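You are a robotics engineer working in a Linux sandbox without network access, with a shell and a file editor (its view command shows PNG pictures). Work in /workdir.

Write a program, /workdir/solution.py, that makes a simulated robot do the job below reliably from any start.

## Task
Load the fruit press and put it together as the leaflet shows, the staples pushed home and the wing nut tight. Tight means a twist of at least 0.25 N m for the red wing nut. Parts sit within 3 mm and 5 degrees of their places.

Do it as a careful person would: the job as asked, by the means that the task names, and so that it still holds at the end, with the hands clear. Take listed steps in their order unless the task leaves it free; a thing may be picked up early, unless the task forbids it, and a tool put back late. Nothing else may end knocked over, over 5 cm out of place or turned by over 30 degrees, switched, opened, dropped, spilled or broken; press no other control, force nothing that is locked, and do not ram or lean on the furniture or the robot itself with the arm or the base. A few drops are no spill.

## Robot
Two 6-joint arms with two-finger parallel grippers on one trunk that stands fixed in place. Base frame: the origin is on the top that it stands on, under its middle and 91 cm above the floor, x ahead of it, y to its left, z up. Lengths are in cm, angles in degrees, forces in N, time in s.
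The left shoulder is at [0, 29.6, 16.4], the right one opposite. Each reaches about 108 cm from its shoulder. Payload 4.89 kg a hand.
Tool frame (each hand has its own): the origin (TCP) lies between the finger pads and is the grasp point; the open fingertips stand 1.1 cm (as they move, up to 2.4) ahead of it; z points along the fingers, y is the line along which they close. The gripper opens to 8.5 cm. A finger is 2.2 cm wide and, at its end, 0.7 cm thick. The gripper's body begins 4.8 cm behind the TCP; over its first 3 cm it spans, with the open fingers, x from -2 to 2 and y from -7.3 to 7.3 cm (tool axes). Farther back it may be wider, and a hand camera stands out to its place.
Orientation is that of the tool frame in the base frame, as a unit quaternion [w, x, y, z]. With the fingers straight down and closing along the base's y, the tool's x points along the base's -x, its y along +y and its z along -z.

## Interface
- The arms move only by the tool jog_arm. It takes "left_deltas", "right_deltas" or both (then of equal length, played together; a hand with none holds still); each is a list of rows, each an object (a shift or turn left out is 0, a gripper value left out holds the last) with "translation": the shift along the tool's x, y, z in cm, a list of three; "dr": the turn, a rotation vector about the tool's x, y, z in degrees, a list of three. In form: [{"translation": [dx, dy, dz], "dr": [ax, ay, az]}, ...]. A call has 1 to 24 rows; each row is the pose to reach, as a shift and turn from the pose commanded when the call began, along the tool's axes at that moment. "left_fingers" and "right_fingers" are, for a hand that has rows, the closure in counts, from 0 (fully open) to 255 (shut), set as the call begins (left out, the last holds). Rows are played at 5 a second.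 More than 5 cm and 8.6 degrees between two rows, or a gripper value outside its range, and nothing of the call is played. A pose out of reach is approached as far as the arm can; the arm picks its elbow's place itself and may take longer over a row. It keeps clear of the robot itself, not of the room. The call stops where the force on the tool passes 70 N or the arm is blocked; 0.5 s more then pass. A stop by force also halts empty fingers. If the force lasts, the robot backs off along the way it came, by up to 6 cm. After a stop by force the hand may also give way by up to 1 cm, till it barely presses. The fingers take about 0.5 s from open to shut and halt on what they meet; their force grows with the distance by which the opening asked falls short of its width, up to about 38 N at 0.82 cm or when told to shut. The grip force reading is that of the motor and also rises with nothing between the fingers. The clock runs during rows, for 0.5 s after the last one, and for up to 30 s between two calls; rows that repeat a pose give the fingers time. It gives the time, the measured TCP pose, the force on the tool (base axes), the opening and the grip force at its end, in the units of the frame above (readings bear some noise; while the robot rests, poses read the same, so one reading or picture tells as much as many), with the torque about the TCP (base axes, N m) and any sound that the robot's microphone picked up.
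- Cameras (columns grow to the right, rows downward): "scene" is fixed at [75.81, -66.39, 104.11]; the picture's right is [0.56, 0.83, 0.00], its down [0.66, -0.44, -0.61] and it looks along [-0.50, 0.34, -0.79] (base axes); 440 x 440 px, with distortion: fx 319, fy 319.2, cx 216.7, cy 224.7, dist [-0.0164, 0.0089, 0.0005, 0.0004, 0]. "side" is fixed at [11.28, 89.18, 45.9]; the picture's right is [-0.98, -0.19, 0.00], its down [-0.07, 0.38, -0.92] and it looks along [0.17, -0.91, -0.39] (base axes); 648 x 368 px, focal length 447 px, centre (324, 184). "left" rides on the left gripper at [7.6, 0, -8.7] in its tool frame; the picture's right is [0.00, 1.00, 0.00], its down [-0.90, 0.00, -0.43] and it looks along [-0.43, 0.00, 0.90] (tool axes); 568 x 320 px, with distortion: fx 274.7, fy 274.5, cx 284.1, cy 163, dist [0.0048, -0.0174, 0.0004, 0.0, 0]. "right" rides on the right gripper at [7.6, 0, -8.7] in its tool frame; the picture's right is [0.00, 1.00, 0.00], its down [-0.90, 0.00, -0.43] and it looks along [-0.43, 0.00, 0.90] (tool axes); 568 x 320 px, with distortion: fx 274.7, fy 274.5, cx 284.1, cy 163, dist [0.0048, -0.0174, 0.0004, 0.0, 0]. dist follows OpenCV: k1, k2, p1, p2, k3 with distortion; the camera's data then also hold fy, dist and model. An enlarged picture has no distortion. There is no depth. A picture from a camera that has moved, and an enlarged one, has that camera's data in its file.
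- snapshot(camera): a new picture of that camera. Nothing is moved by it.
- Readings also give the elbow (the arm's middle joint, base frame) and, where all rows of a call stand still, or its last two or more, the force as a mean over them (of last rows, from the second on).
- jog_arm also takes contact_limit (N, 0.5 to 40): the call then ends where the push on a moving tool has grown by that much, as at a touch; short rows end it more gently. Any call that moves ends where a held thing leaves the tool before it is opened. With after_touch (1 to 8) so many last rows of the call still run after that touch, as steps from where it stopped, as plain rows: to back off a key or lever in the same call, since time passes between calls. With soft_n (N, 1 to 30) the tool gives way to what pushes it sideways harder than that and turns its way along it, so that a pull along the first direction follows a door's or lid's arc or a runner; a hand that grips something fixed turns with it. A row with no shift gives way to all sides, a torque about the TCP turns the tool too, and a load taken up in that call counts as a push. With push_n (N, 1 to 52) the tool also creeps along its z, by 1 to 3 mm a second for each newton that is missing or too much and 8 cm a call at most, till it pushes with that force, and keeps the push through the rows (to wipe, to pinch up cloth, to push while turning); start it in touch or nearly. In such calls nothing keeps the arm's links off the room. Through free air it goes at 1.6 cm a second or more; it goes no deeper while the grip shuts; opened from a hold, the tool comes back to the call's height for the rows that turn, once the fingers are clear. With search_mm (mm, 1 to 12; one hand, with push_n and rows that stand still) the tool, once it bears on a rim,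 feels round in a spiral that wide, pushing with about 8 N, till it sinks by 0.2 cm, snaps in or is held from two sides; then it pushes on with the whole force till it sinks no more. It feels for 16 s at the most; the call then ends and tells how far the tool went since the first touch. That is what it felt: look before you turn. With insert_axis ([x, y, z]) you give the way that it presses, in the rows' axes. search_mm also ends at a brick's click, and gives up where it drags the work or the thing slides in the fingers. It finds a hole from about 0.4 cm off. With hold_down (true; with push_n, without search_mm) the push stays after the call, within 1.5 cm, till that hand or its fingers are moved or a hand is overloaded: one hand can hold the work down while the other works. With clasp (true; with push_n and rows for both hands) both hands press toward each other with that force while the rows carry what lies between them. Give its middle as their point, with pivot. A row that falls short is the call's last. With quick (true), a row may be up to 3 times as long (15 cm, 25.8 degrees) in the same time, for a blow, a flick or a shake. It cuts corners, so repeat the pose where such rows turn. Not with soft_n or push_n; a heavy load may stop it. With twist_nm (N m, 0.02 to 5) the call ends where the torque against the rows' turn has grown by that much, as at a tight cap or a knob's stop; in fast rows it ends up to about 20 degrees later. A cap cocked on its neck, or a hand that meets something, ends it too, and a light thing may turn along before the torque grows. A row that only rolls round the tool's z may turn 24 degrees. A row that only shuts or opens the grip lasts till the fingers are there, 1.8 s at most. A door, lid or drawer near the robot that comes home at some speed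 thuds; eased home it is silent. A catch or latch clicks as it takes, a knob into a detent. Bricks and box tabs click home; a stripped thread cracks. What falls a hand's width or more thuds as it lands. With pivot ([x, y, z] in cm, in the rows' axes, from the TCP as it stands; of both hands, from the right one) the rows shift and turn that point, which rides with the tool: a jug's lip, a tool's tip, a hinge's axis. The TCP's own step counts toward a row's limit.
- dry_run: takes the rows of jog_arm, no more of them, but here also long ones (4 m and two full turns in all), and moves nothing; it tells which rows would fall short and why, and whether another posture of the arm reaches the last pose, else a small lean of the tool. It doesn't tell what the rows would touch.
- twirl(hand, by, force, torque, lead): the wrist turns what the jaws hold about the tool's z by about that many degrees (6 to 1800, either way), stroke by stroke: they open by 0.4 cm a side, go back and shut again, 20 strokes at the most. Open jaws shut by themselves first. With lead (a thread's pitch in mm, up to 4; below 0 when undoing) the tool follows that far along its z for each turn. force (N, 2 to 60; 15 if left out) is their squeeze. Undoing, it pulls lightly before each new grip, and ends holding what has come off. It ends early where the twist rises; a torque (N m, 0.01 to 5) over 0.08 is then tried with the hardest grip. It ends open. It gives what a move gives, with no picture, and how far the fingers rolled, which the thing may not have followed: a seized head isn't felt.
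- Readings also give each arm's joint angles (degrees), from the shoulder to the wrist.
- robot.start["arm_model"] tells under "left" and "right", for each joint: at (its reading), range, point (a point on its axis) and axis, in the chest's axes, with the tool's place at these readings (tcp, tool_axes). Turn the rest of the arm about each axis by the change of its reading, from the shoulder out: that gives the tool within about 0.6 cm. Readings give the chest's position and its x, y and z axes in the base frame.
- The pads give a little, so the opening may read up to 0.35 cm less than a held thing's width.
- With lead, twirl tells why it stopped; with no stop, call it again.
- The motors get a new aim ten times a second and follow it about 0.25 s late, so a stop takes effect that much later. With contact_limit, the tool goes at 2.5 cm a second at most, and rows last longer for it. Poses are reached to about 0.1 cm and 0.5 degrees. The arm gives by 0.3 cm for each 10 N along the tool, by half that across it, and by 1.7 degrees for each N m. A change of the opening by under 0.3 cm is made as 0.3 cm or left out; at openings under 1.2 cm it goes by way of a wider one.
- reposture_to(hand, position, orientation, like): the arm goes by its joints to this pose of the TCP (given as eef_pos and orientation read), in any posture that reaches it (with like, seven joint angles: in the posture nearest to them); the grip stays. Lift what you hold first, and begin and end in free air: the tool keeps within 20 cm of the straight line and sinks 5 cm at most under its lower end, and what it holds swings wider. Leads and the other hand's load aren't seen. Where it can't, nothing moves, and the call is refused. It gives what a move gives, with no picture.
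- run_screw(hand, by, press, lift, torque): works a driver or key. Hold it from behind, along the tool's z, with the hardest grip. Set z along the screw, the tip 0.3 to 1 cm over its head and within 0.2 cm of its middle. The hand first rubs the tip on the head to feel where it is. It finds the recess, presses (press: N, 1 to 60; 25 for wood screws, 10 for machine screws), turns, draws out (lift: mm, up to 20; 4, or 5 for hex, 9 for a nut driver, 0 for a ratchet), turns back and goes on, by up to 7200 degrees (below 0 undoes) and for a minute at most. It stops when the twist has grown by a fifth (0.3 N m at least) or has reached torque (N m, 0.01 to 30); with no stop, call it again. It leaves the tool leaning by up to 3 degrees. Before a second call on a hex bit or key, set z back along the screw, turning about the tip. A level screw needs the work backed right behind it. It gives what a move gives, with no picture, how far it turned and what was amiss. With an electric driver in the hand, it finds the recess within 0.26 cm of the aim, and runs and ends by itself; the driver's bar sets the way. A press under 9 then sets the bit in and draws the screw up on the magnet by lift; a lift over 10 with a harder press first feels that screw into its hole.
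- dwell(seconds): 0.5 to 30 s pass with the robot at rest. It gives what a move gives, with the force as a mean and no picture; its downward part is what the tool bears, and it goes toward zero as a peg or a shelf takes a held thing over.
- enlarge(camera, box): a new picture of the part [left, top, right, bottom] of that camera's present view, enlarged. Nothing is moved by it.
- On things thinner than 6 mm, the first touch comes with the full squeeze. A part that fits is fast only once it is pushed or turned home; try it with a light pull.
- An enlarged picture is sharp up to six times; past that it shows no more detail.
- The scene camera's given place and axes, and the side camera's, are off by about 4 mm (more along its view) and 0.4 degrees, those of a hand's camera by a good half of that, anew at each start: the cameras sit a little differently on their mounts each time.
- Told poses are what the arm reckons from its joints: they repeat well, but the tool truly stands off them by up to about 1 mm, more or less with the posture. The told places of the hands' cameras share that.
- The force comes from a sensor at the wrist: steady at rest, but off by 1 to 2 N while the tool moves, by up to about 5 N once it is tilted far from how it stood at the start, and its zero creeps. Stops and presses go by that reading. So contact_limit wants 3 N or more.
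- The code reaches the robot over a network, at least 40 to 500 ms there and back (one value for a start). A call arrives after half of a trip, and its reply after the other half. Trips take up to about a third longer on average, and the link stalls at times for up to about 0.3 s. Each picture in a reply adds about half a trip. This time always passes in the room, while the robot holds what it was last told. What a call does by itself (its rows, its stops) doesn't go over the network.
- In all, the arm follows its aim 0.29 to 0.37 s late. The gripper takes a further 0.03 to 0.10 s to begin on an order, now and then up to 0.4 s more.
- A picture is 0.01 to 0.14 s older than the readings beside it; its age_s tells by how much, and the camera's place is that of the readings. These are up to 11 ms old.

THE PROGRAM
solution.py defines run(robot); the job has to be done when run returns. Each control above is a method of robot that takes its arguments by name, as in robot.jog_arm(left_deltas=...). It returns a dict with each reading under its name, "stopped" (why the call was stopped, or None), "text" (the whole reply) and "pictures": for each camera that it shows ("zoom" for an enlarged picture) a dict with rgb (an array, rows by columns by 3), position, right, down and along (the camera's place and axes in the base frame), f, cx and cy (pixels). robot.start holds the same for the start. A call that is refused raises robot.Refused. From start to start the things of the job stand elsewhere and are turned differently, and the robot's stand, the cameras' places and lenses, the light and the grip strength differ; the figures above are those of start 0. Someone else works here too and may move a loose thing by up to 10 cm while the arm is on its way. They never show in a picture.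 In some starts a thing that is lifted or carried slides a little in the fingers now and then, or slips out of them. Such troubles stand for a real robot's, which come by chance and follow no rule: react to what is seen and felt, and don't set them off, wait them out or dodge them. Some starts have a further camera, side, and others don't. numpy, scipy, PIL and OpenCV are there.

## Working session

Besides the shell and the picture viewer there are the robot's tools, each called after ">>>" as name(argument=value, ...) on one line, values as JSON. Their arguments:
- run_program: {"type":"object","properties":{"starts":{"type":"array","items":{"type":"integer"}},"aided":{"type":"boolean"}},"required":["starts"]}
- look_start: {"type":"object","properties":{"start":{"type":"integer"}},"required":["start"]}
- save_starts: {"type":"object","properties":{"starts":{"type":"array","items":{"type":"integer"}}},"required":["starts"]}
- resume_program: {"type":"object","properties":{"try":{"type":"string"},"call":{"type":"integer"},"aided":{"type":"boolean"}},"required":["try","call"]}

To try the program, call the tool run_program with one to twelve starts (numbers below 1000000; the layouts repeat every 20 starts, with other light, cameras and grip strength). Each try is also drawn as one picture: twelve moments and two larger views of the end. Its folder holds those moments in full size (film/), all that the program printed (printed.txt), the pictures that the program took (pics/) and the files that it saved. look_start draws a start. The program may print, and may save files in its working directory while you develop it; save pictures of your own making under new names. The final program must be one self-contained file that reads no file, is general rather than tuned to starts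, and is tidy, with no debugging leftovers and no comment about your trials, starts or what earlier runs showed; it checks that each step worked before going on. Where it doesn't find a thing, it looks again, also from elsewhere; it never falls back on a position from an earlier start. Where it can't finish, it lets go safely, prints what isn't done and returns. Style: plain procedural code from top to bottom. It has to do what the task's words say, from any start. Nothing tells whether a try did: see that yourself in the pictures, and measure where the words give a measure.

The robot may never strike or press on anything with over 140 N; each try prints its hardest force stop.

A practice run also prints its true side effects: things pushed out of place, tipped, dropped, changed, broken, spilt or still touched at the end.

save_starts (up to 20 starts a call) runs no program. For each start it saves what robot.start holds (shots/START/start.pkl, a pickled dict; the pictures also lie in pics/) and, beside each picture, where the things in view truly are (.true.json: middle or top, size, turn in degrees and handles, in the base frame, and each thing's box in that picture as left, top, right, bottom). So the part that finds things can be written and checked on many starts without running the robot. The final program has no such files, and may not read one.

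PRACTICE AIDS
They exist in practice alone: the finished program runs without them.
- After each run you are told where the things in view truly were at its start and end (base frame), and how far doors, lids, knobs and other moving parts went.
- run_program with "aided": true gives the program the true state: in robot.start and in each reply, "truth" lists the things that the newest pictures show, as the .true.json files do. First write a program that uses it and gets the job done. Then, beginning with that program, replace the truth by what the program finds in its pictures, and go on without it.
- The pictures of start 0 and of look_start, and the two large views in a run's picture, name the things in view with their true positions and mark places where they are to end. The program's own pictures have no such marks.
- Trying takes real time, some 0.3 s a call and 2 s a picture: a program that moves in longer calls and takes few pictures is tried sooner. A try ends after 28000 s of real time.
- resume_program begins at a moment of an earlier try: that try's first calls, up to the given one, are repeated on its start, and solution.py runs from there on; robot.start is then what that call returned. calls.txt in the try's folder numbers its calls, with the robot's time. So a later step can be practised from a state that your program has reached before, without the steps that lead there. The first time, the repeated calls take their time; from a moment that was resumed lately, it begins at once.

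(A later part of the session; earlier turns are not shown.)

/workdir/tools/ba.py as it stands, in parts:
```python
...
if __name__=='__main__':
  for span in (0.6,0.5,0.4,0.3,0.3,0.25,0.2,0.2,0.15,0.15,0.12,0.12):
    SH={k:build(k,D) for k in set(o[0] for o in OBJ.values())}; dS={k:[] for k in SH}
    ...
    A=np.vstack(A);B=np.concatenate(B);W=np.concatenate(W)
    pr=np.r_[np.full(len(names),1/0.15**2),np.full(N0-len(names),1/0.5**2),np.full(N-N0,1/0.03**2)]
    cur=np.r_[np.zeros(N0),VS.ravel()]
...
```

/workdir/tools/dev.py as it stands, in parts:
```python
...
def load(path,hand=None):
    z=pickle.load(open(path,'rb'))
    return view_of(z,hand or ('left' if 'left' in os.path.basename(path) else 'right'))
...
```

View /workdir/v/a.png

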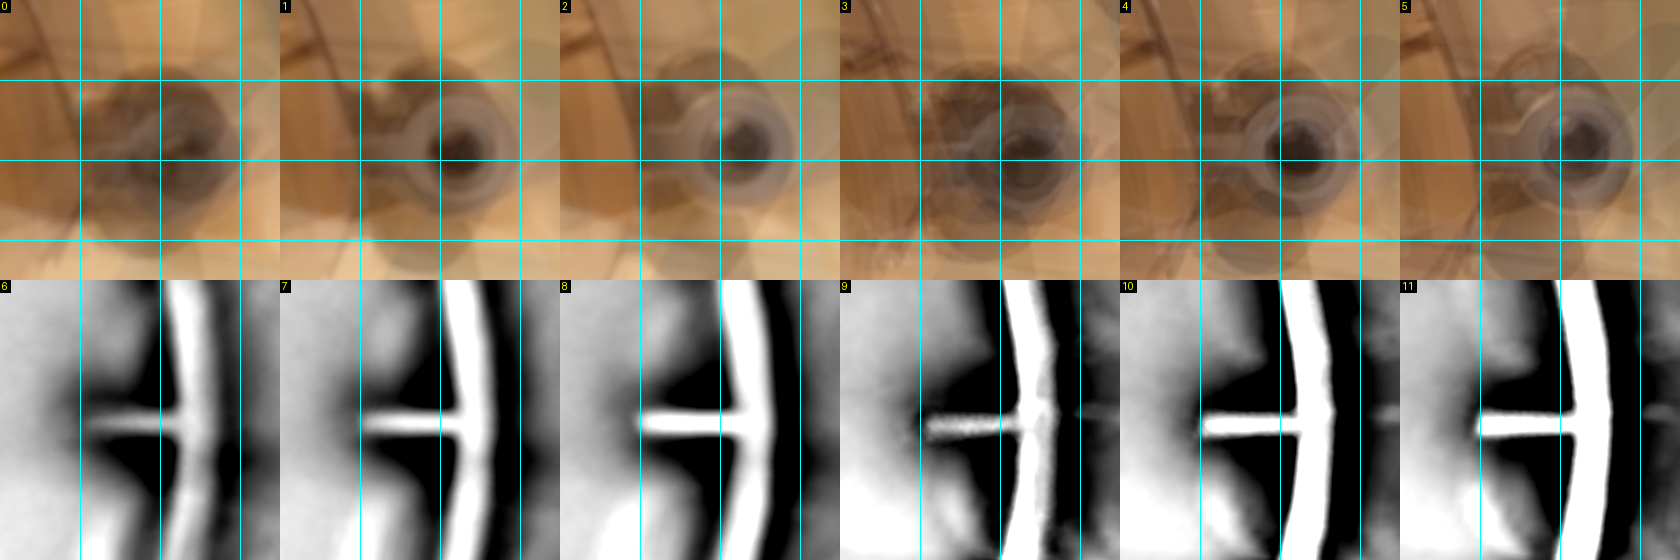

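```bash
cd /workdir; python3 - <<'EOF'
import json
D=json.load(open('tools/dims.json'))
D.update(g_ri=7.2,g_ro=7.6,g_z=4.4,t_x=6.0,t_w=0.12,t_z=4.4,h_ri=6.2,h_ro=6.9,h_e=0.3,h_hr=7.0,h_1=1.45,h_2=2.9,h_3=6.0,h_4=7.4,l_x=8.2,l_y=1.1,l_r=0.7,l_t=7.45,l_b=5.7,l_h=0.35)
json.dump(D,open('tools/dims.json','w'))
EOF
sed -i 's/for span in (0.6,0.5,0.4,0.3,0.3,0.25,0.2,0.2,0.15,0.15,0.12,0.12)/for span in (0.6,0.5,0.4,0.3,0.3,0.2,0.2,0.15,0.15,0.12,0.12,0.12,0.12,0.12)/; s|1/0.15\*\*2|1/(0.15 if span<0.21 else 0.0001)**2|' tools/ba.py; python3 tools/ba.py | cut -c1-900
```

```text
p_ro=10.85 p_ri=10.32 p_z=5.51 g_ri=7.21 g_ro=7.66 g_z=4.37 t_x=5.99 t_w=0.13 t_z=4.43 s_r=0.82 s_t=0.63 sp_w=0.55 sp_z=3.60 h_ri=6.25 h_ro=6.93 h_e=0.37 h_z=8.50 h_hr=7.09 h_1=1.49 h_2=3.15 h_3=6.00 h_4=7.65 l_x=8.20 l_y=1.12 l_r=0.76 l_t=7.45 l_b=5.93 l_h=0.35 st_w=0.49 st_l=1.79 st_b=2.21 st_r=0.29 b_r=5.75 b_f=1.04 b_z=5.09 m_r=6.02 m_f=0.92 m_z=1.13 r_l=4.03 r_a=2.51 r_b=3.83 r_z=2.71 r_r=0.10 k_w=1.10 k_l=4.30 k_z=2.36 k_r=0.15 a_r=4.34 a_z=0.77 a_h=1.73 a_t=2.35 a_o=0.87 w_r=1.84 w_o=0.89 w_z=0.37 n_r=1.83 n_z=2.96 n_l=4.80 n_w=0.70 n_b=1.19 n_t=2.97 n_o=0.83 n_rr=0.40
(4, 'pan0') [0.06 0.   0.  ] -0.6; (4, 'half6') [-0.11 -0.01  0.  ] -0.0; (4, 'staple2') [-0.01 -0.06  0.  ] -0.0; (4, 'bag8') [ 0.03 -0.    0.  ] -0.3; (4, 'moon4') [0.05 0.03 0.  ] 0.6; (4, 'nut13') [0.   0.04 0.  ] 0.1; (4, 'washer12') [0.07 0.03 0.  ] -0.0; (4, 'plate11') [0.05 0.04 0.  ] -0.0; (11, 'pan0') [-0.01  0.06  0.  ] -0.4; (11, 'half6') [-0.16 -0.02  0.  ] 0.6; (11, 'staple2') [-0.08  0.08  0.  ] 0.2; (11, 'block10') [-0.01  0.09  0.  ] -0.1; (11, 'bag3') [0.03 0.03 0.  ] 0.1; (11, 'moon4') [0.02 0.02 0.  ] -0.2; (11, 'nut13') [0.05 0.02 0.  ] 0.0; (11, 'washer12') [0.05 0.02 0.  ] 0.0; (11, 'plate11') [0.05 0.02 0.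  ] -0.0; (4, 'left') [ 0.1  -0.08 -0.21] [ 0.35 -0.04  0.23]
(4, 'right') [-0.61 -0.29  0.17] [-0.32  0.75 -0.08]
(11, 'left') [ 0.12 -0.13 -0.79] [ 0.28 -0.33 -0.02]
(11, 'right') [ 0.36 -0.24 -0.03] [-0.14 -0.26  0.12]
view shift rms [0.01 0.01 0.  ]
```

```bash
cd /workdir && ls -la . src tools && wc -l src/* && cat src/10_geometry.py src/20_shapes.py
```

```text
.:
total 76
drwxr-xr-x  9 agent agent  4096 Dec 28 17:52 .
drwxr-xr-x 22 root  root   4096 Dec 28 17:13 ..
drwxr-xr-x  2 agent agent  4096 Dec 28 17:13 pics
drwxr-xr-x 20 agent agent  4096 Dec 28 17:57 runs
drwxr-xr-x 22 agent agent  4096 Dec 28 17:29 shots
-rw-r--r--  1 agent agent 34030 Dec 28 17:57 solution.py
drwxr-xr-x  2 agent agent  4096 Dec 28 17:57 src
drwxr-xr-x  3 agent agent  4096 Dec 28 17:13 start0
drwxr-xr-x  2 agent agent  4096 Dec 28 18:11 tools
drwxr-xr-x  2 agent agent  4096 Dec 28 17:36 v

src:
total 52
drwxr-xr-x 2 agent agent 4096 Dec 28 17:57 .
drwxr-xr-x 9 agent agent 4096 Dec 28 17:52 ..
-rw-r--r-- 1 agent agent 1576 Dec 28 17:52 10_geometry.py
-rw-r--r-- 1 agent agent 6790 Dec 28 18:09 20_shapes.py
-rw-r--r-- 1 agent agent 6377 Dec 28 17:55 30_robot.py
-rw-r--r-- 1 agent agent 8678 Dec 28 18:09 40_vision.py
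-rw-r--r-- 1 agent agent 9089 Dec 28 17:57 50_motion.py

tools:
total 56
drwxr-xr-x 2 agent agent 4096 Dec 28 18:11 .
drwxr-xr-x 9 agent agent 4096 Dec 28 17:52 ..
-rw-r--r-- 1 agent agent 5829 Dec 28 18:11 ba.py
-rw-r--r-- 1 agent agent  251 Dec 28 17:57 build.py
-rw-r--r-- 1 agent agent 1757 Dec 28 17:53 dev.py
-rw-r--r-- 1 agent agent 1628 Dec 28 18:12 dims.json
-rw-r--r-- 1 agent agent 1353 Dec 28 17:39 kin_test.py
-rw-r--r-- 1 agent agent 2146 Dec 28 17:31 lib0.py
-rw-r--r-- 1 agent agent 4265 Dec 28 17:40 lib1.py
-rw-r--r-- 1 agent agent  641 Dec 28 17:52 measure.py
-rw-r--r-- 1 agent agent  897 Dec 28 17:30 mont.py
-rw-r--r-- 1 agent agent  313 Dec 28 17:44 show.py
   56 src/10_geometry.py
  149 src/20_shapes.py
  119 src/30_robot.py
  163 src/40_vision.py
  202 src/50_motion.py
  689 total
"""Loads the fruit press and puts it together in the order of its leaflet.

Lengths are in cm, angles in degrees, forces in N; poses are 4 x 4 matrices in the base frame.
The press frame has its origin under the spindle, x along the basket's seam and the spout at -y.
"""
import cv2
import numpy as np
from numpy.linalg import inv, norm
from scipy.spatial.transform import Rotation


# ---------------------------------------------------------------- poses

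def frame(axes=np.eye(3), origin=(0, 0, 0)):
    pose = np.eye(4)
    pose[:3, :3], pose[:3, 3] = axes, origin
    return pose


def shift(x=0.0, y=0.0, z=0.0):
    return frame(origin=(x, y, z))


def turn(x=0.0, y=0.0, z=0.0):
    """The pose that is turned by this rotation vector."""
    return frame(cv2.Rodrigues(np.radians([x, y, z]).astype(float))[0])


def rotation_vector(pose):
    return Rotation.from_matrix(pose[:3, :3]).as_rotvec(degrees=True)


def moved(pose, points):
    return np.asarray(points, float) @ pose[:3, :3].T + pose[:3, 3]


def unit(vectors):
    return vectors / (norm(vectors, axis=-1, keepdims=True) + 1e-9)


def yaw_of(pose):
    return np.degrees(np.arctan2(pose[1, 0] - pose[0, 1], pose[0, 0] + pose[1, 1]))


def tilt_of(pose):
    return np.degrees(np.arccos(np.clip(pose[2, 2], -1, 1)))


def wrapped(angle, period=360.0):
    return (angle + period / 2) % period - period / 2


def turned_about(pose, point, vector):
    """The pose after a turn by a rotation vector (base axes) about a point."""
    return shift(*point) @ turn(*vector) @ shift(*-np.asarray(point)) @ pose


# ---------------------------------------------------------------- shapes
# A shape holds convex solids (rows of face planes) and samples of its edges (rows of point,
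# direction, the normals of both faces, 1 where the edge shows only as an outline, and its rounding).

def arc(radius, first=0.0, last=360.0, count=24, centre=(0, 0)):
    angles = np.radians(np.linspace(first, last, count, endpoint=last - first != 360))
    return np.c_[np.cos(angles), np.sin(angles)] * radius + centre


def rectangle(x0, x1, y0, y1):
    return np.array([[x0, y0], [x1, y0], [x1, y1], [x0, y1]], float)


def segment(radius, flat, count=13):
    angle = np.degrees(np.arcsin(flat / radius))
    return arc(radius, angle, 180 - angle, count)


def side_normals(outline):
    along = unit(np.roll(outline, -1, axis=0) - outline)
    return np.c_[along[:, 1], -along[:, 0], np.zeros(len(outline))]


def solid(outline, low, high):
    normals = side_normals(outline)
    sides = np.c_[normals, -(normals[:, :2] * outline).sum(1)]
    return np.vstack([sides, [0, 0, 1, -high], [0, 0, -1, low]])


def edge(start, end, first, second, outline_only=0, spacing=0.4):
    start, end = np.array(start, float), np.array(end, float)
    count = max(1, int(round(norm(end - start) / spacing)))
    points = start + (end - start) * ((np.arange(count) + 0.5) / count)[:, None]
    return np.c_[points, np.tile(np.r_[unit(end - start), first, second, outline_only, 0], (count, 1))]


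def rim(outline, height, facing=1, closed=True, spacing=0.4):
    """The edges of an outline at one height, between a level face and the sides."""
    pairs = zip(outline, np.roll(outline, -1, axis=0), side_normals(outline))
    rows = [edge([*a, height], [*b, height], (0, 0, facing), n, 0, spacing) for a, b, n in pairs]
    return np.vstack(rows if closed else rows[:-1])


def uprights(outline, low, high, spacing=0.4):
    normals = side_normals(outline)
    corners = zip(outline, np.roll(normals, 1, axis=0), normals)
    return np.vstack([edge([*p, low], [*p, high], a, b, a @ b > 0.8, spacing) for p, a, b in corners])


def prism(outline, low, high, spacing=0.4):
    edges = [rim(outline, high, 1, True, spacing), rim(outline, low, -1, True, spacing), uprights(outline, low, high, spacing)]
    return {'solids': [solid(outline, low, high)], 'edges': np.vstack(edges)}


def rounded(shape, radius):
    shape['edges'][:, 13] = radius
    shape['edges'][:, 12] = np.maximum(shape['edges'][:, 12], radius > 0.15)
    return shape


def marks(*edges):
    return {'solids': [], 'edges': np.vstack(edges)}


def bulk(*solids):
    return {'solids': list(solids), 'edges': np.zeros((0, 14))}


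def hole(radius, height, centre=(0, 0), count=16):
    edges = rim(arc(radius, count=count, centre=centre), height, spacing=0.3)
    edges[:, 9:12] = (0, 0, 1)
    return marks(edges)


def placed(pose, shape):
    edges = shape['edges'].copy()
    edges[:, :3] = moved(pose, edges[:, :3])
    for column in (3, 6, 9):
        edges[:, column:column + 3] = edges[:, column:column + 3] @ pose[:3, :3].T
    return {'solids': [planes @ inv(pose) for planes in shape['solids']], 'edges': edges}


def depth_outside(planes, points):
    """How far the points are outside a convex solid at least; negative inside it."""
    return (points @ planes[:, :3].T + planes[:, 3]).max(-1)


def joined(*shapes):
    """One shape from several, without the edges that are buried in it."""
    solids = [planes for shape in shapes for planes in shape['solids']]
    edges = np.vstack([shape['edges'] for shape in shapes])
    for planes in solids:
        edges = edges[depth_outside(planes, edges[:, :3]) > -0.08]
    low, high = edges[:, :3].min(0), edges[:, :3].max(0)
    return {'solids': solids, 'edges': edges, 'middle': (low + high) / 2, 'reach': norm(high - low) / 2}


FLOOR, SPINDLE_TOP, SPINDLE_RADIUS = 4.0, 19.0, 0.8
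PAN_RADIUS, PAN_RIM = 10.8, 5.6
LUG_X, LUG_Y, LUG_TOP = 8.1, 1.1, 7.0
PIN_LENGTH = 2.2


def pan_shape():
    outer, inner = arc(PAN_RADIUS - 0.03, count=48), arc(PAN_RADIUS - 0.43, count=48)
    ring = [hole(radius, FLOOR + 0.3, count=48) for radius in (6.9, 7.2)]
    wall = [solid(np.vstack([arc(PAN_RADIUS, a, a + 22.5, 2), arc(PAN_RADIUS - 0.4, a, a + 22.5, 2)[::-1]]), FLOOR, PAN_RIM)
            for a in np.arange(0, 360, 22.5)]
    tabs = [marks(rim(rectangle(a, b, -0.15, 0.15), FLOOR + 0.3, spacing=0.2)) for a, b in ((5.8, 6.9), (-6.9, -5.8))]
    spout = [edge((x, -11.2, 3.6), (x, -12.8, 3.6), (0, 0, 1), (0, 0, 1), 0, 0.2) for x in (-0.6, 0.6)]
    spindle = arc(SPINDLE_RADIUS, count=16)
    return joined(bulk(solid(arc(PAN_RADIUS, count=16), 0, FLOOR), *wall, solid(rectangle(-0.6, 0.6, -13.3, -10), 1.5, 3.6)),
                  marks(rim(outer, PAN_RIM, spacing=0.8), rim(inner, PAN_RIM, spacing=0.8), *spout), *ring, *tabs,
                  bulk(solid(spindle, FLOOR, SPINDLE_TOP - 0.25)), marks(uprights(spindle, FLOOR + 0.5, SPINDLE_TOP - 0.5, 0.6)),
                  hole(0.6, SPINDLE_TOP))


def half_shape():
    inner, outer, hoop = segment(6.1, 0.2, 17), segment(6.75, 0.2, 17), segment(6.9, 0.35, 17)
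    wall = np.vstack([outer, inner[::-1]])
    staves = [solid(np.array([outer[i], outer[i + 2], inner[i + 2], inner[i]]) * 1.008, 0, 8.5) for i in range(0, 16, 2)]
    hoops = np.vstack([rim(hoop, height, closed=False) for height in (1.3, 2.7, 5.6, 7.0)])
    hoops[:, 6:9] = hoops[:, 9:12]
    gaps = []
    for i in range(2, 16, 2):
        inward = np.r_[-unit(inner[i]), 0]
        gaps += [edge([*inner[i], 8.5], [*outer[i], 8.5], (0, 0, 1), (0, 0, 1), 0, 0.3),
                 edge([*inner[i], 0.3], [*inner[i], 8.2], inward, inward, 0, 1.0)]
    lugs = []
    for x in (-LUG_X, LUG_X):
        lugs += [prism(arc(0.8, count=16, centre=(x, LUG_Y)), LUG_TOP - 1.8, LUG_TOP), hole(0.42, LUG_TOP, (x, LUG_Y), 10)]
    return joined(bulk(*staves), marks(rim(wall, 8.5), rim(wall, 0, -1), uprights(wall, 0, 8.5), hoops, *gaps), *lugs)


SHAPES = {
    'pan': pan_shape(),
    'bag': joined(prism(segment(5.7, 1.0), 0, 5.2)),
    'half': half_shape(),
    'staple': joined(prism(rectangle(-0.5, 0.5, -1.8, 1.8), PIN_LENGTH, 4.8, 0.25),
                     *[prism(arc(0.3, count=12, centre=(0, y)), 0, PIN_LENGTH, 0.25) for y in (-LUG_Y, LUG_Y)]),
    'moon': joined(prism(segment(6.0, 0.9), 0, 1.2), prism(rectangle(-4, 4, 2.45, 3.85), 1.2, 2.8)),
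    'block': joined(prism(rectangle(-1.1, 1.1, -4.3, 4.3), 0, 2.4)),
    'plate': joined(prism(arc(4.3, count=32), 0, 0.9), prism(arc(1.7), 0.9, 2.4), hole(0.95, 2.4)),
    'washer': joined(prism(arc(1.8), 0, 0.4), hole(0.95, 0.4)),
    'nut': joined(prism(arc(1.8, count=8), 0, 3.0), prism(rectangle(1.5, 4.8, -0.7, 0.7), 1.2, 3.0),
                  prism(rectangle(-4.8, -1.5, -0.7, 0.7), 1.2, 3.0), hole(0.95, 3.0, count=8)),
}
```

```bash
cd /workdir && cat src/30_robot.py src/40_vision.py
```

```text
# ---------------------------------------------------------------- the robot's body

SIDE = {'left': -1, 'right': 1}
OTHER = {'left': 'right', 'right': 'left'}
SHOULDER = {}
JOINT_RANGE = np.array([[-168, -90, 12, -62, 20, -172], [168, 108, 161, 268, 160, 172]])
OPEN = 8.53
DOWN = turn(y=180)
CAMERA = frame(np.array([[0, 1, 0], [-0.9028, 0, -0.43], [-0.43, 0, 0.9028]]).T, (7.6, 0, -8.68))
ACROSS_X = frame([[0, 0, 1], [1, 0, 0], [0, 1, 0]])
GRIPPERS = {}


def joints_for(hand, tool):
    """The joint angles that give this pose with the elbow up, or None."""
    side, pointing = SIDE[hand], tool[:3, 2]
    wrist = tool[:3, 3] - 24.2 * pointing - SHOULDER[hand]
    if np.hypot(*wrist[:2]) < 15:
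        return None
    heading = np.arctan2(wrist[1], wrist[0]) - np.arcsin(side * 13.4 / np.hypot(*wrist[:2]))
    ahead, leftward = np.array([np.cos(heading), np.sin(heading), 0]), np.array([-np.sin(heading), np.cos(heading), 0])
    link = unit(np.cross(pointing, leftward))
    out, up = (wrist - 10 * link) @ ahead, wrist[2] - 10 * link[2]
    cosine = (out ** 2 + up ** 2 - 42.5 ** 2 - 39.2 ** 2) / (2 * 42.5 * 39.2)
    if abs(cosine) > 1:
        return None
    elbow = np.arccos(cosine)
    lift = np.arctan2(out, up) - np.arctan2(39.2 * np.sin(elbow), 42.5 + 39.2 * cosine)
    return np.degrees([side * heading, lift, elbow, lift + elbow + np.pi / 2 - np.arctan2(link @ ahead, link[2]),
                       np.pi / 2 - side * np.arcsin(pointing @ leftward),
                       -side * np.arctan2(-link @ tool[:3, 1], -link @ tool[:3, 0])])


def link_poses(hand, joints):
    side = SIDE[hand]
    column = shift(*SHOULDER[hand]) @ turn(z=side * joints[0])
    upper = column @ turn(y=joints[1])
    fore = upper @ shift(z=42.5) @ turn(y=joints[2])
    wrist = fore @ shift(z=39.2) @ turn(y=-joints[3])
    tool = wrist @ shift(10, 13.4 * side) @ turn(x=side * (90 - joints[4])) @ shift(z=-24.2) @ turn(z=-side * joints[5]) @ DOWN
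    return column, upper, fore, wrist, tool


def arm_balls(hand, joints):
    """Balls (x, y, z, radius) that fill the arm: its base and upper arm, its forearm, and its wrist."""
    side = SIDE[hand]
    column, upper, fore, wrist, tool = link_poses(hand, joints)

    def balls(pose, radius, points):
        return np.c_[moved(pose, points), np.full(len(points), radius)]

    inner = [balls(column, 7.6, [(0, 0, -16)]), balls(column, 6.2, [(0, 0, -10), (0, 0, -6), (0, 0, -2), (0, 0, 2)]),
             balls(upper, 6.3, [(0, side * y, z) for y in (7, 11, 15) for z in (0, 42.5)]),
             balls(upper, 5.4, [(0, side * 13.8, z) for z in np.arange(4, 41, 4)])]
    middle = [balls(fore, 6.0, [(0, side, 0)]), balls(fore, 4.2, [(0, side * 0.7, z) for z in np.arange(4, 40, 3.5)])]
    outer = [balls(wrist, 4.3, [(0, -side, 0), (0, side * 6, 0), (-1, side * 13.4, 0), (4, side * 13.4, 0)]),
             balls(tool, 4.3, [(0, 0, z) for z in (-26, -22, -18, -15)])]
    return np.vstack(inner), np.vstack(middle), np.vstack(outer)


def fingertip(gap):
    """How far the fingertips stand ahead of the TCP at this opening."""
    return np.sqrt(5.71 ** 2 - (gap / 2 - 0.5) ** 2) - 3.26


def gripper_shape(gap):
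    key = round(float(gap), 1)
    if key not in GRIPPERS:
        pad, tip, angle = key / 2, fingertip(key), 0.8 * (1 - key / OPEN)
        knuckle_y, knuckle_z = 3.2 + 3.3 * np.cos(angle) + 0.37 * np.sin(angle), 3.3 * np.sin(angle) - 0.37 * np.cos(angle) - 8.4
        finger = [(pad, tip), (pad + 0.7, tip), (pad + 1.25, tip - 1.1), (pad + 1.4, tip - 3.8), (pad, tip - 3.8)]
        links = [(pad, tip - 3.9), (pad + 1.5, tip - 3.8), (pad + 3.1, tip - 4.3), (knuckle_y + 0.7, knuckle_z + 0.3),
                 (knuckle_y + 0.5, knuckle_z - 0.8), (3.2, -9.0)]
        knee = [(pad + 0.1, tip - 4.6), (pad + 1.3, tip - 5.3), (1.9, -8.0), (0.6, -7.4)]
        pieces = [prism(rectangle(-2, 2, -2.4, 2.4), -9.8, -4.8, 0.8), prism(arc(4.0, count=12), -14.2, -9.4, 1.0),
                  prism(rectangle(-5.7, -2, -1.8, 1.8), -11.6, -7.6, 0.8)]
        for outline, width in ((finger, 1.1), (links, 1.45), (knee, 1.95)):
            for mirror in (1, -1):
                hull = cv2.convexHull(np.float32(outline) * np.float32([mirror, 1]))[:, 0].astype(float)
                pieces.append(placed(ACROSS_X, prism(hull, -width, width, 0.5)))
        GRIPPERS[key] = joined(*pieces, prism(rectangle(6.5, 10.3, -2.3, 2.3), -12.4, -7.9, 0.8))
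    return GRIPPERS[key]


def distance_to(shape, pose, points, radii=0.0, limit=3.0):
    """The least distance from a shape to balls or points, counted up to a limit."""
    local, radii = moved(inv(pose), points), np.broadcast_to(radii, len(points))
    near = norm(local - shape['middle'], axis=1) < shape['reach'] + limit + radii
    if not near.any():
        return limit
    return min(limit, *[(depth_outside(planes, local[near]) - radii[near]).min() for planes in shape['solids']])


def distance_between(shape, pose, things, limit=3.0):
    """The least distance from a shape to other things, given as pairs of shape and pose."""
    points, middle, least = moved(pose, shape['edges'][:, :3]), moved(pose, shape['middle']), limit
    for other, place in things:
        if norm(moved(place, other['middle']) - middle) < shape['reach'] + other['reach'] + least:
            least = distance_to(other, place, points, limit=least)
            least = distance_to(shape, pose, moved(place, other['edges'][:, :3]), limit=least)
    return least


def ball_distance(first, second):
    return (norm(first[:, None, :3] - second[:, :3], axis=2) - first[:, None, 3] - second[:, 3]).min()


def body_room(hand, joints, gap, other_joints):
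    """How far this arm keeps from itself and from the other arm; negative where its joints don't allow it."""
    if joints is None or (joints < JOINT_RANGE[0]).any() or (joints > JOINT_RANGE[1]).any():
        return -9.0
    inner, middle, outer = arm_balls(hand, joints)
    other_hand = np.c_[moved(link_poses(OTHER[hand], other_joints)[4], [(0, 0, -5), (6, 0, -10)]), (8, 5)]
    others = np.vstack([*arm_balls(OTHER[hand], other_joints), other_hand])
    around = np.vstack([inner, middle, others])
    return min(ball_distance(outer, inner), ball_distance(np.vstack([middle, outer, inner[-10:]]), others) - 1,
               distance_to(gripper_shape(gap), link_poses(hand, joints)[4], around[:, :3], around[:, 3]))


# ---------------------------------------------------------------- pictures and edge fitting

MOUNT = {'left': np.eye(4), 'right': np.eye(4)}


def view_of(picture, hand, blockers=()):
    """A picture without distortion, with its camera; blockers are solids that may hide things in it."""
    rgb, f = picture['rgb'], float(picture['f'])
    centre = np.array([picture['cx'], picture['cy']]) - 0.5
    if 'dist' in picture:
        given = np.array([[f, 0, centre[0]], [0, picture.get('fy', f), centre[1]], [0, 0, 1]])
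        wanted = np.array([[f, 0, centre[0]], [0, f, centre[1]], [0, 0, 1]])
        maps = cv2.initUndistortRectifyMap(given, np.array(picture['dist'], float), None, wanted, rgb.shape[1::-1], cv2.CV_32FC1)
        rgb = cv2.remap(rgb, *maps, cv2.INTER_CUBIC, borderMode=cv2.BORDER_REPLICATE)
    left, _, right = np.linalg.svd(np.c_[picture['right'], picture['down'], picture['along']])
    red, green, blue = np.moveaxis(np.log(rgb.astype(np.float32) + 20), 2, 0)
    return {'hand': hand, 'told': frame(left @ right, picture['position']), 'f': f, 'centre': centre, 'rgb': rgb,
            'tones': np.dstack([(red + green + blue) / 3, 1.5 * (red - green), 1.2 * (green - blue)]),
            'slopes': {}, 'blockers': list(blockers)}


def camera_of(view):
    return view['told'] @ MOUNT[view['hand']]


def projected(view, points):
    local = moved(inv(camera_of(view)), points)
    depth = np.maximum(local[..., 2], 0.5)
    return local[..., :2] * (view['f'] / depth)[..., None] + view['centre'], depth


def in_picture(view, pixels, border=3):
    return ((pixels > border) & (pixels < np.array(view['rgb'].shape[1::-1]) - 1 - border)).all(-1)


def sampled(image, pixels):
    return cv2.remap(image, pixels.astype(np.float32), None, cv2.INTER_LINEAR, borderMode=cv2.BORDER_REPLICATE)


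def slopes_of(view, blur):
    """The tones' slopes along columns and rows, scaled so that a sharp step reads its own height."""
    level = int(np.clip(round(2 * np.log2(max(blur, 1.0))), 0, 6))
    if level not in view['slopes']:
        sigma = 2 ** (level / 2)
        soft = cv2.GaussianBlur(view['tones'], (0, 0), sigma)
        scale = 2.5 * np.hypot(sigma, 1.0) / 8
        view['slopes'][level] = [cv2.Sobel(soft, -1, 1 - i, i, scale=scale) for i in (0, 1)]
    return view['slopes'][level]


def hidden(points, eye, solids):
    """Which points have one of the solids between them and the eye."""
    towards = eye - points
    starts = points + 0.2 * unit(towards)
    found = np.zeros(len(points), bool)
    for planes in solids:
        offset = starts @ planes[:, :3].T + planes[:, 3] + 0.04
        speed = towards @ planes[:, :3].T
        crossing = -offset / np.where(np.abs(speed) < 1e-9, 1e-9, speed)
        enter = np.where(speed < 0, crossing, 0).max(1)
        leave = np.where(speed >= 0, crossing, 1).min(1)
        found |= np.maximum(enter, 0) < np.minimum(leave, 1)
    return found


def facing_edges(shape, eye):
    """The edges of a shape that show from an eye, given in the shape's frame."""
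    edges = shape['edges']
    towards = unit(eye - edges[:, :3])
    first, second = (edges[:, 6:9] * towards).sum(1), (edges[:, 9:12] * towards).sum(1)
    shown = np.where(edges[:, 12] > 0, first * second < 0, np.maximum(first, second) > 0.05)
    shown &= np.abs((edges[:, 3:6] * towards).sum(1)) < 0.97
    if len(shape['solids']) > 1:
        shown[shown] = ~hidden(edges[shown, :3], eye, shape['solids'])
    corner, beside = edges[:, 6:9] + edges[:, 9:12], unit(np.cross(edges[:, 3:6], towards))
    outward = np.where((first * second < 0)[:, None], beside * np.sign((beside * corner).sum(1))[:, None], unit(corner))
    inset = corner / (1 + (edges[:, 6:9] * edges[:, 9:12]).sum(1, keepdims=True))
    return np.c_[edges[:, :3] + edges[:, 13:] * (outward - inset), edges[:, 3:]][shown]


def visible_edges(shape, pose, view, blockers):
    eye = camera_of(view)[:3, 3]
    edges = facing_edges(shape, moved(inv(pose), eye))
    points = moved(pose, edges[:, :3])
    inside = in_picture(view, projected(view, points)[0])
    edges, points = edges[inside], points[inside]
    ray = moved(pose, shape['middle']) + np.linspace(0, 1, 40)[:, None] * (eye - moved(pose, shape['middle']))
    near = [planes for planes in list(blockers) + view['blockers'] if depth_outside(planes, ray).min() < shape['reach']]
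    return edges[~hidden(points, eye, near)]


def edge_matches(view, pose, edges, span):
    """Looks across each edge sample for the picture's edge, up to span cm to either side.

    Gives the offsets (cm), their strengths (0 to 1), the points, and the direction in which each point has to move.
    """
    points = moved(pose, edges[:, :3])
    pixels, depth = projected(view, points)
    along = unit(projected(view, points + 0.05 * edges[:, 3:6] @ pose[:3, :3].T)[0] - pixels)
    across = np.c_[-along[:, 1], along[:, 0]]
    scale = view['f'] / depth
    reach = np.maximum(span * scale, 2.0)
    steps = np.linspace(-1, 1, 21)
    probes = pixels[:, None] + (reach[:, None] * steps)[..., None] * across[:, None]
    by_column, by_row = (sampled(slope, probes) for slope in slopes_of(view, 0.16 * np.median(reach)))
    rise = norm(by_column * across[:, None, :1] + by_row * across[:, None, 1:], axis=2)
    drift = norm(by_column * along[:, None, :1] + by_row * along[:, None, 1:], axis=2)
    clean = np.maximum(rise - 1.2 * drift, 0)[:, 1:-1]
    strength = clean ** 2 / (clean ** 2 + 0.09 ** 2) * ((rise[:, 1:-1] >= rise[:, :-2]) & (rise[:, 1:-1] > rise[:, 2:]))
    best = (strength * (clean + 0.1) ** 0.3 * np.exp(-1.5 * steps[1:-1] ** 2)).argmax(1)
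    rows = np.arange(len(best))
    before, peak, after = (rise[rows, best + i] for i in range(3))
    fine = np.clip(0.5 * (before - after) / np.minimum(before - 2 * peak + after, -1e-6), -0.5, 0.5)
    offset = (steps[best + 1] + 0.1 * fine) * reach / scale
    direction = np.c_[across, -(across * (pixels - view['centre'])).sum(1) / view['f']] @ camera_of(view)[:3, :3].T
    return offset, strength[rows, best], points, direction


LOOSE = np.array([3, 3, 3, 30, 30, 30.0])
UPRIGHT = np.array([3, 3, 3, 0.01, 0.01, 30.0])
LEVEL = np.array([3, 3, 0.001, 0.01, 0.01, 30.0])
SPANS = (1.0, 0.7, 0.5, 0.35, 0.25, 0.18, 0.15)


def fitted(shape, pose, views, blockers=(), slack=LOOSE, spans=SPANS, axes=np.eye(3), calibrate=False):
    """Moves a shape until its edges lie on those in the views; gives the pose and how well they agree (0 to 1).

    slack is how far it may well be off, in shifts and turns along the given axes. With calibrate, the mounts
    of the hands' cameras are fitted along with it.
    """
    hands = sorted({view['hand'] for view in views}) if calibrate else []
    slack = np.concatenate([slack] + [[0.3, 0.3, 0.3, 0.3, 0.3, 0.3]] * len(hands))
    total = np.zeros(len(slack))
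    for number, span in enumerate(spans):
        if number % 3 == 0:
            shown = [(view, visible_edges(shape, pose, view, blockers)) for view in views]
        middle = moved(pose, shape['middle'])
        offsets, strengths, rows = [np.zeros(0)], [np.zeros(0)], [np.zeros((0, len(slack)))]
        for view, edges in shown:
            if len(edges) < 4:
                continue
            offset, strength, points, direction = edge_matches(view, pose, edges, span)
            row = np.zeros((len(offset), len(slack)))
            row[:, :6] = np.c_[direction @ axes, np.radians(np.cross(points - middle, direction) @ axes)]
            if calibrate:
                camera, column = camera_of(view), 6 + 6 * hands.index(view['hand'])
                lever = np.cross(points - camera[:3, 3], direction)
                row[:, column:column + 6] = -np.c_[direction @ camera[:3, :3], np.radians(lever @ camera[:3, :3])]
            offsets.append(offset), strengths.append(strength), rows.append(row)
        offset, strength, row = np.concatenate(offsets), np.concatenate(strengths), np.vstack(rows)
        step = np.zeros(len(slack))
        for scale in (span, 0.5 * span, 0.3 * span):
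            weight = strength / (1 + ((offset - row @ step) / scale) ** 2) ** 2 / span ** 2
            normal = row.T @ (row * weight[:, None]) + np.diag(slack ** -2.0)
            step = np.linalg.solve(normal, row.T @ (weight * offset) - total / slack ** 2)
        total += step
        pose = shift(*axes @ step[:3]) @ turned_about(pose, middle, axes @ step[3:6])
        for i, hand in enumerate(hands):
            MOUNT[hand] = MOUNT[hand] @ shift(*step[6 + 6 * i:9 + 6 * i]) @ turn(*step[9 + 6 * i:12 + 6 * i])
    agreement = strength * np.exp(-((offset - row @ step) / 0.12) ** 2)
    return pose, agreement.sum() / (len(agreement) + 15)
```

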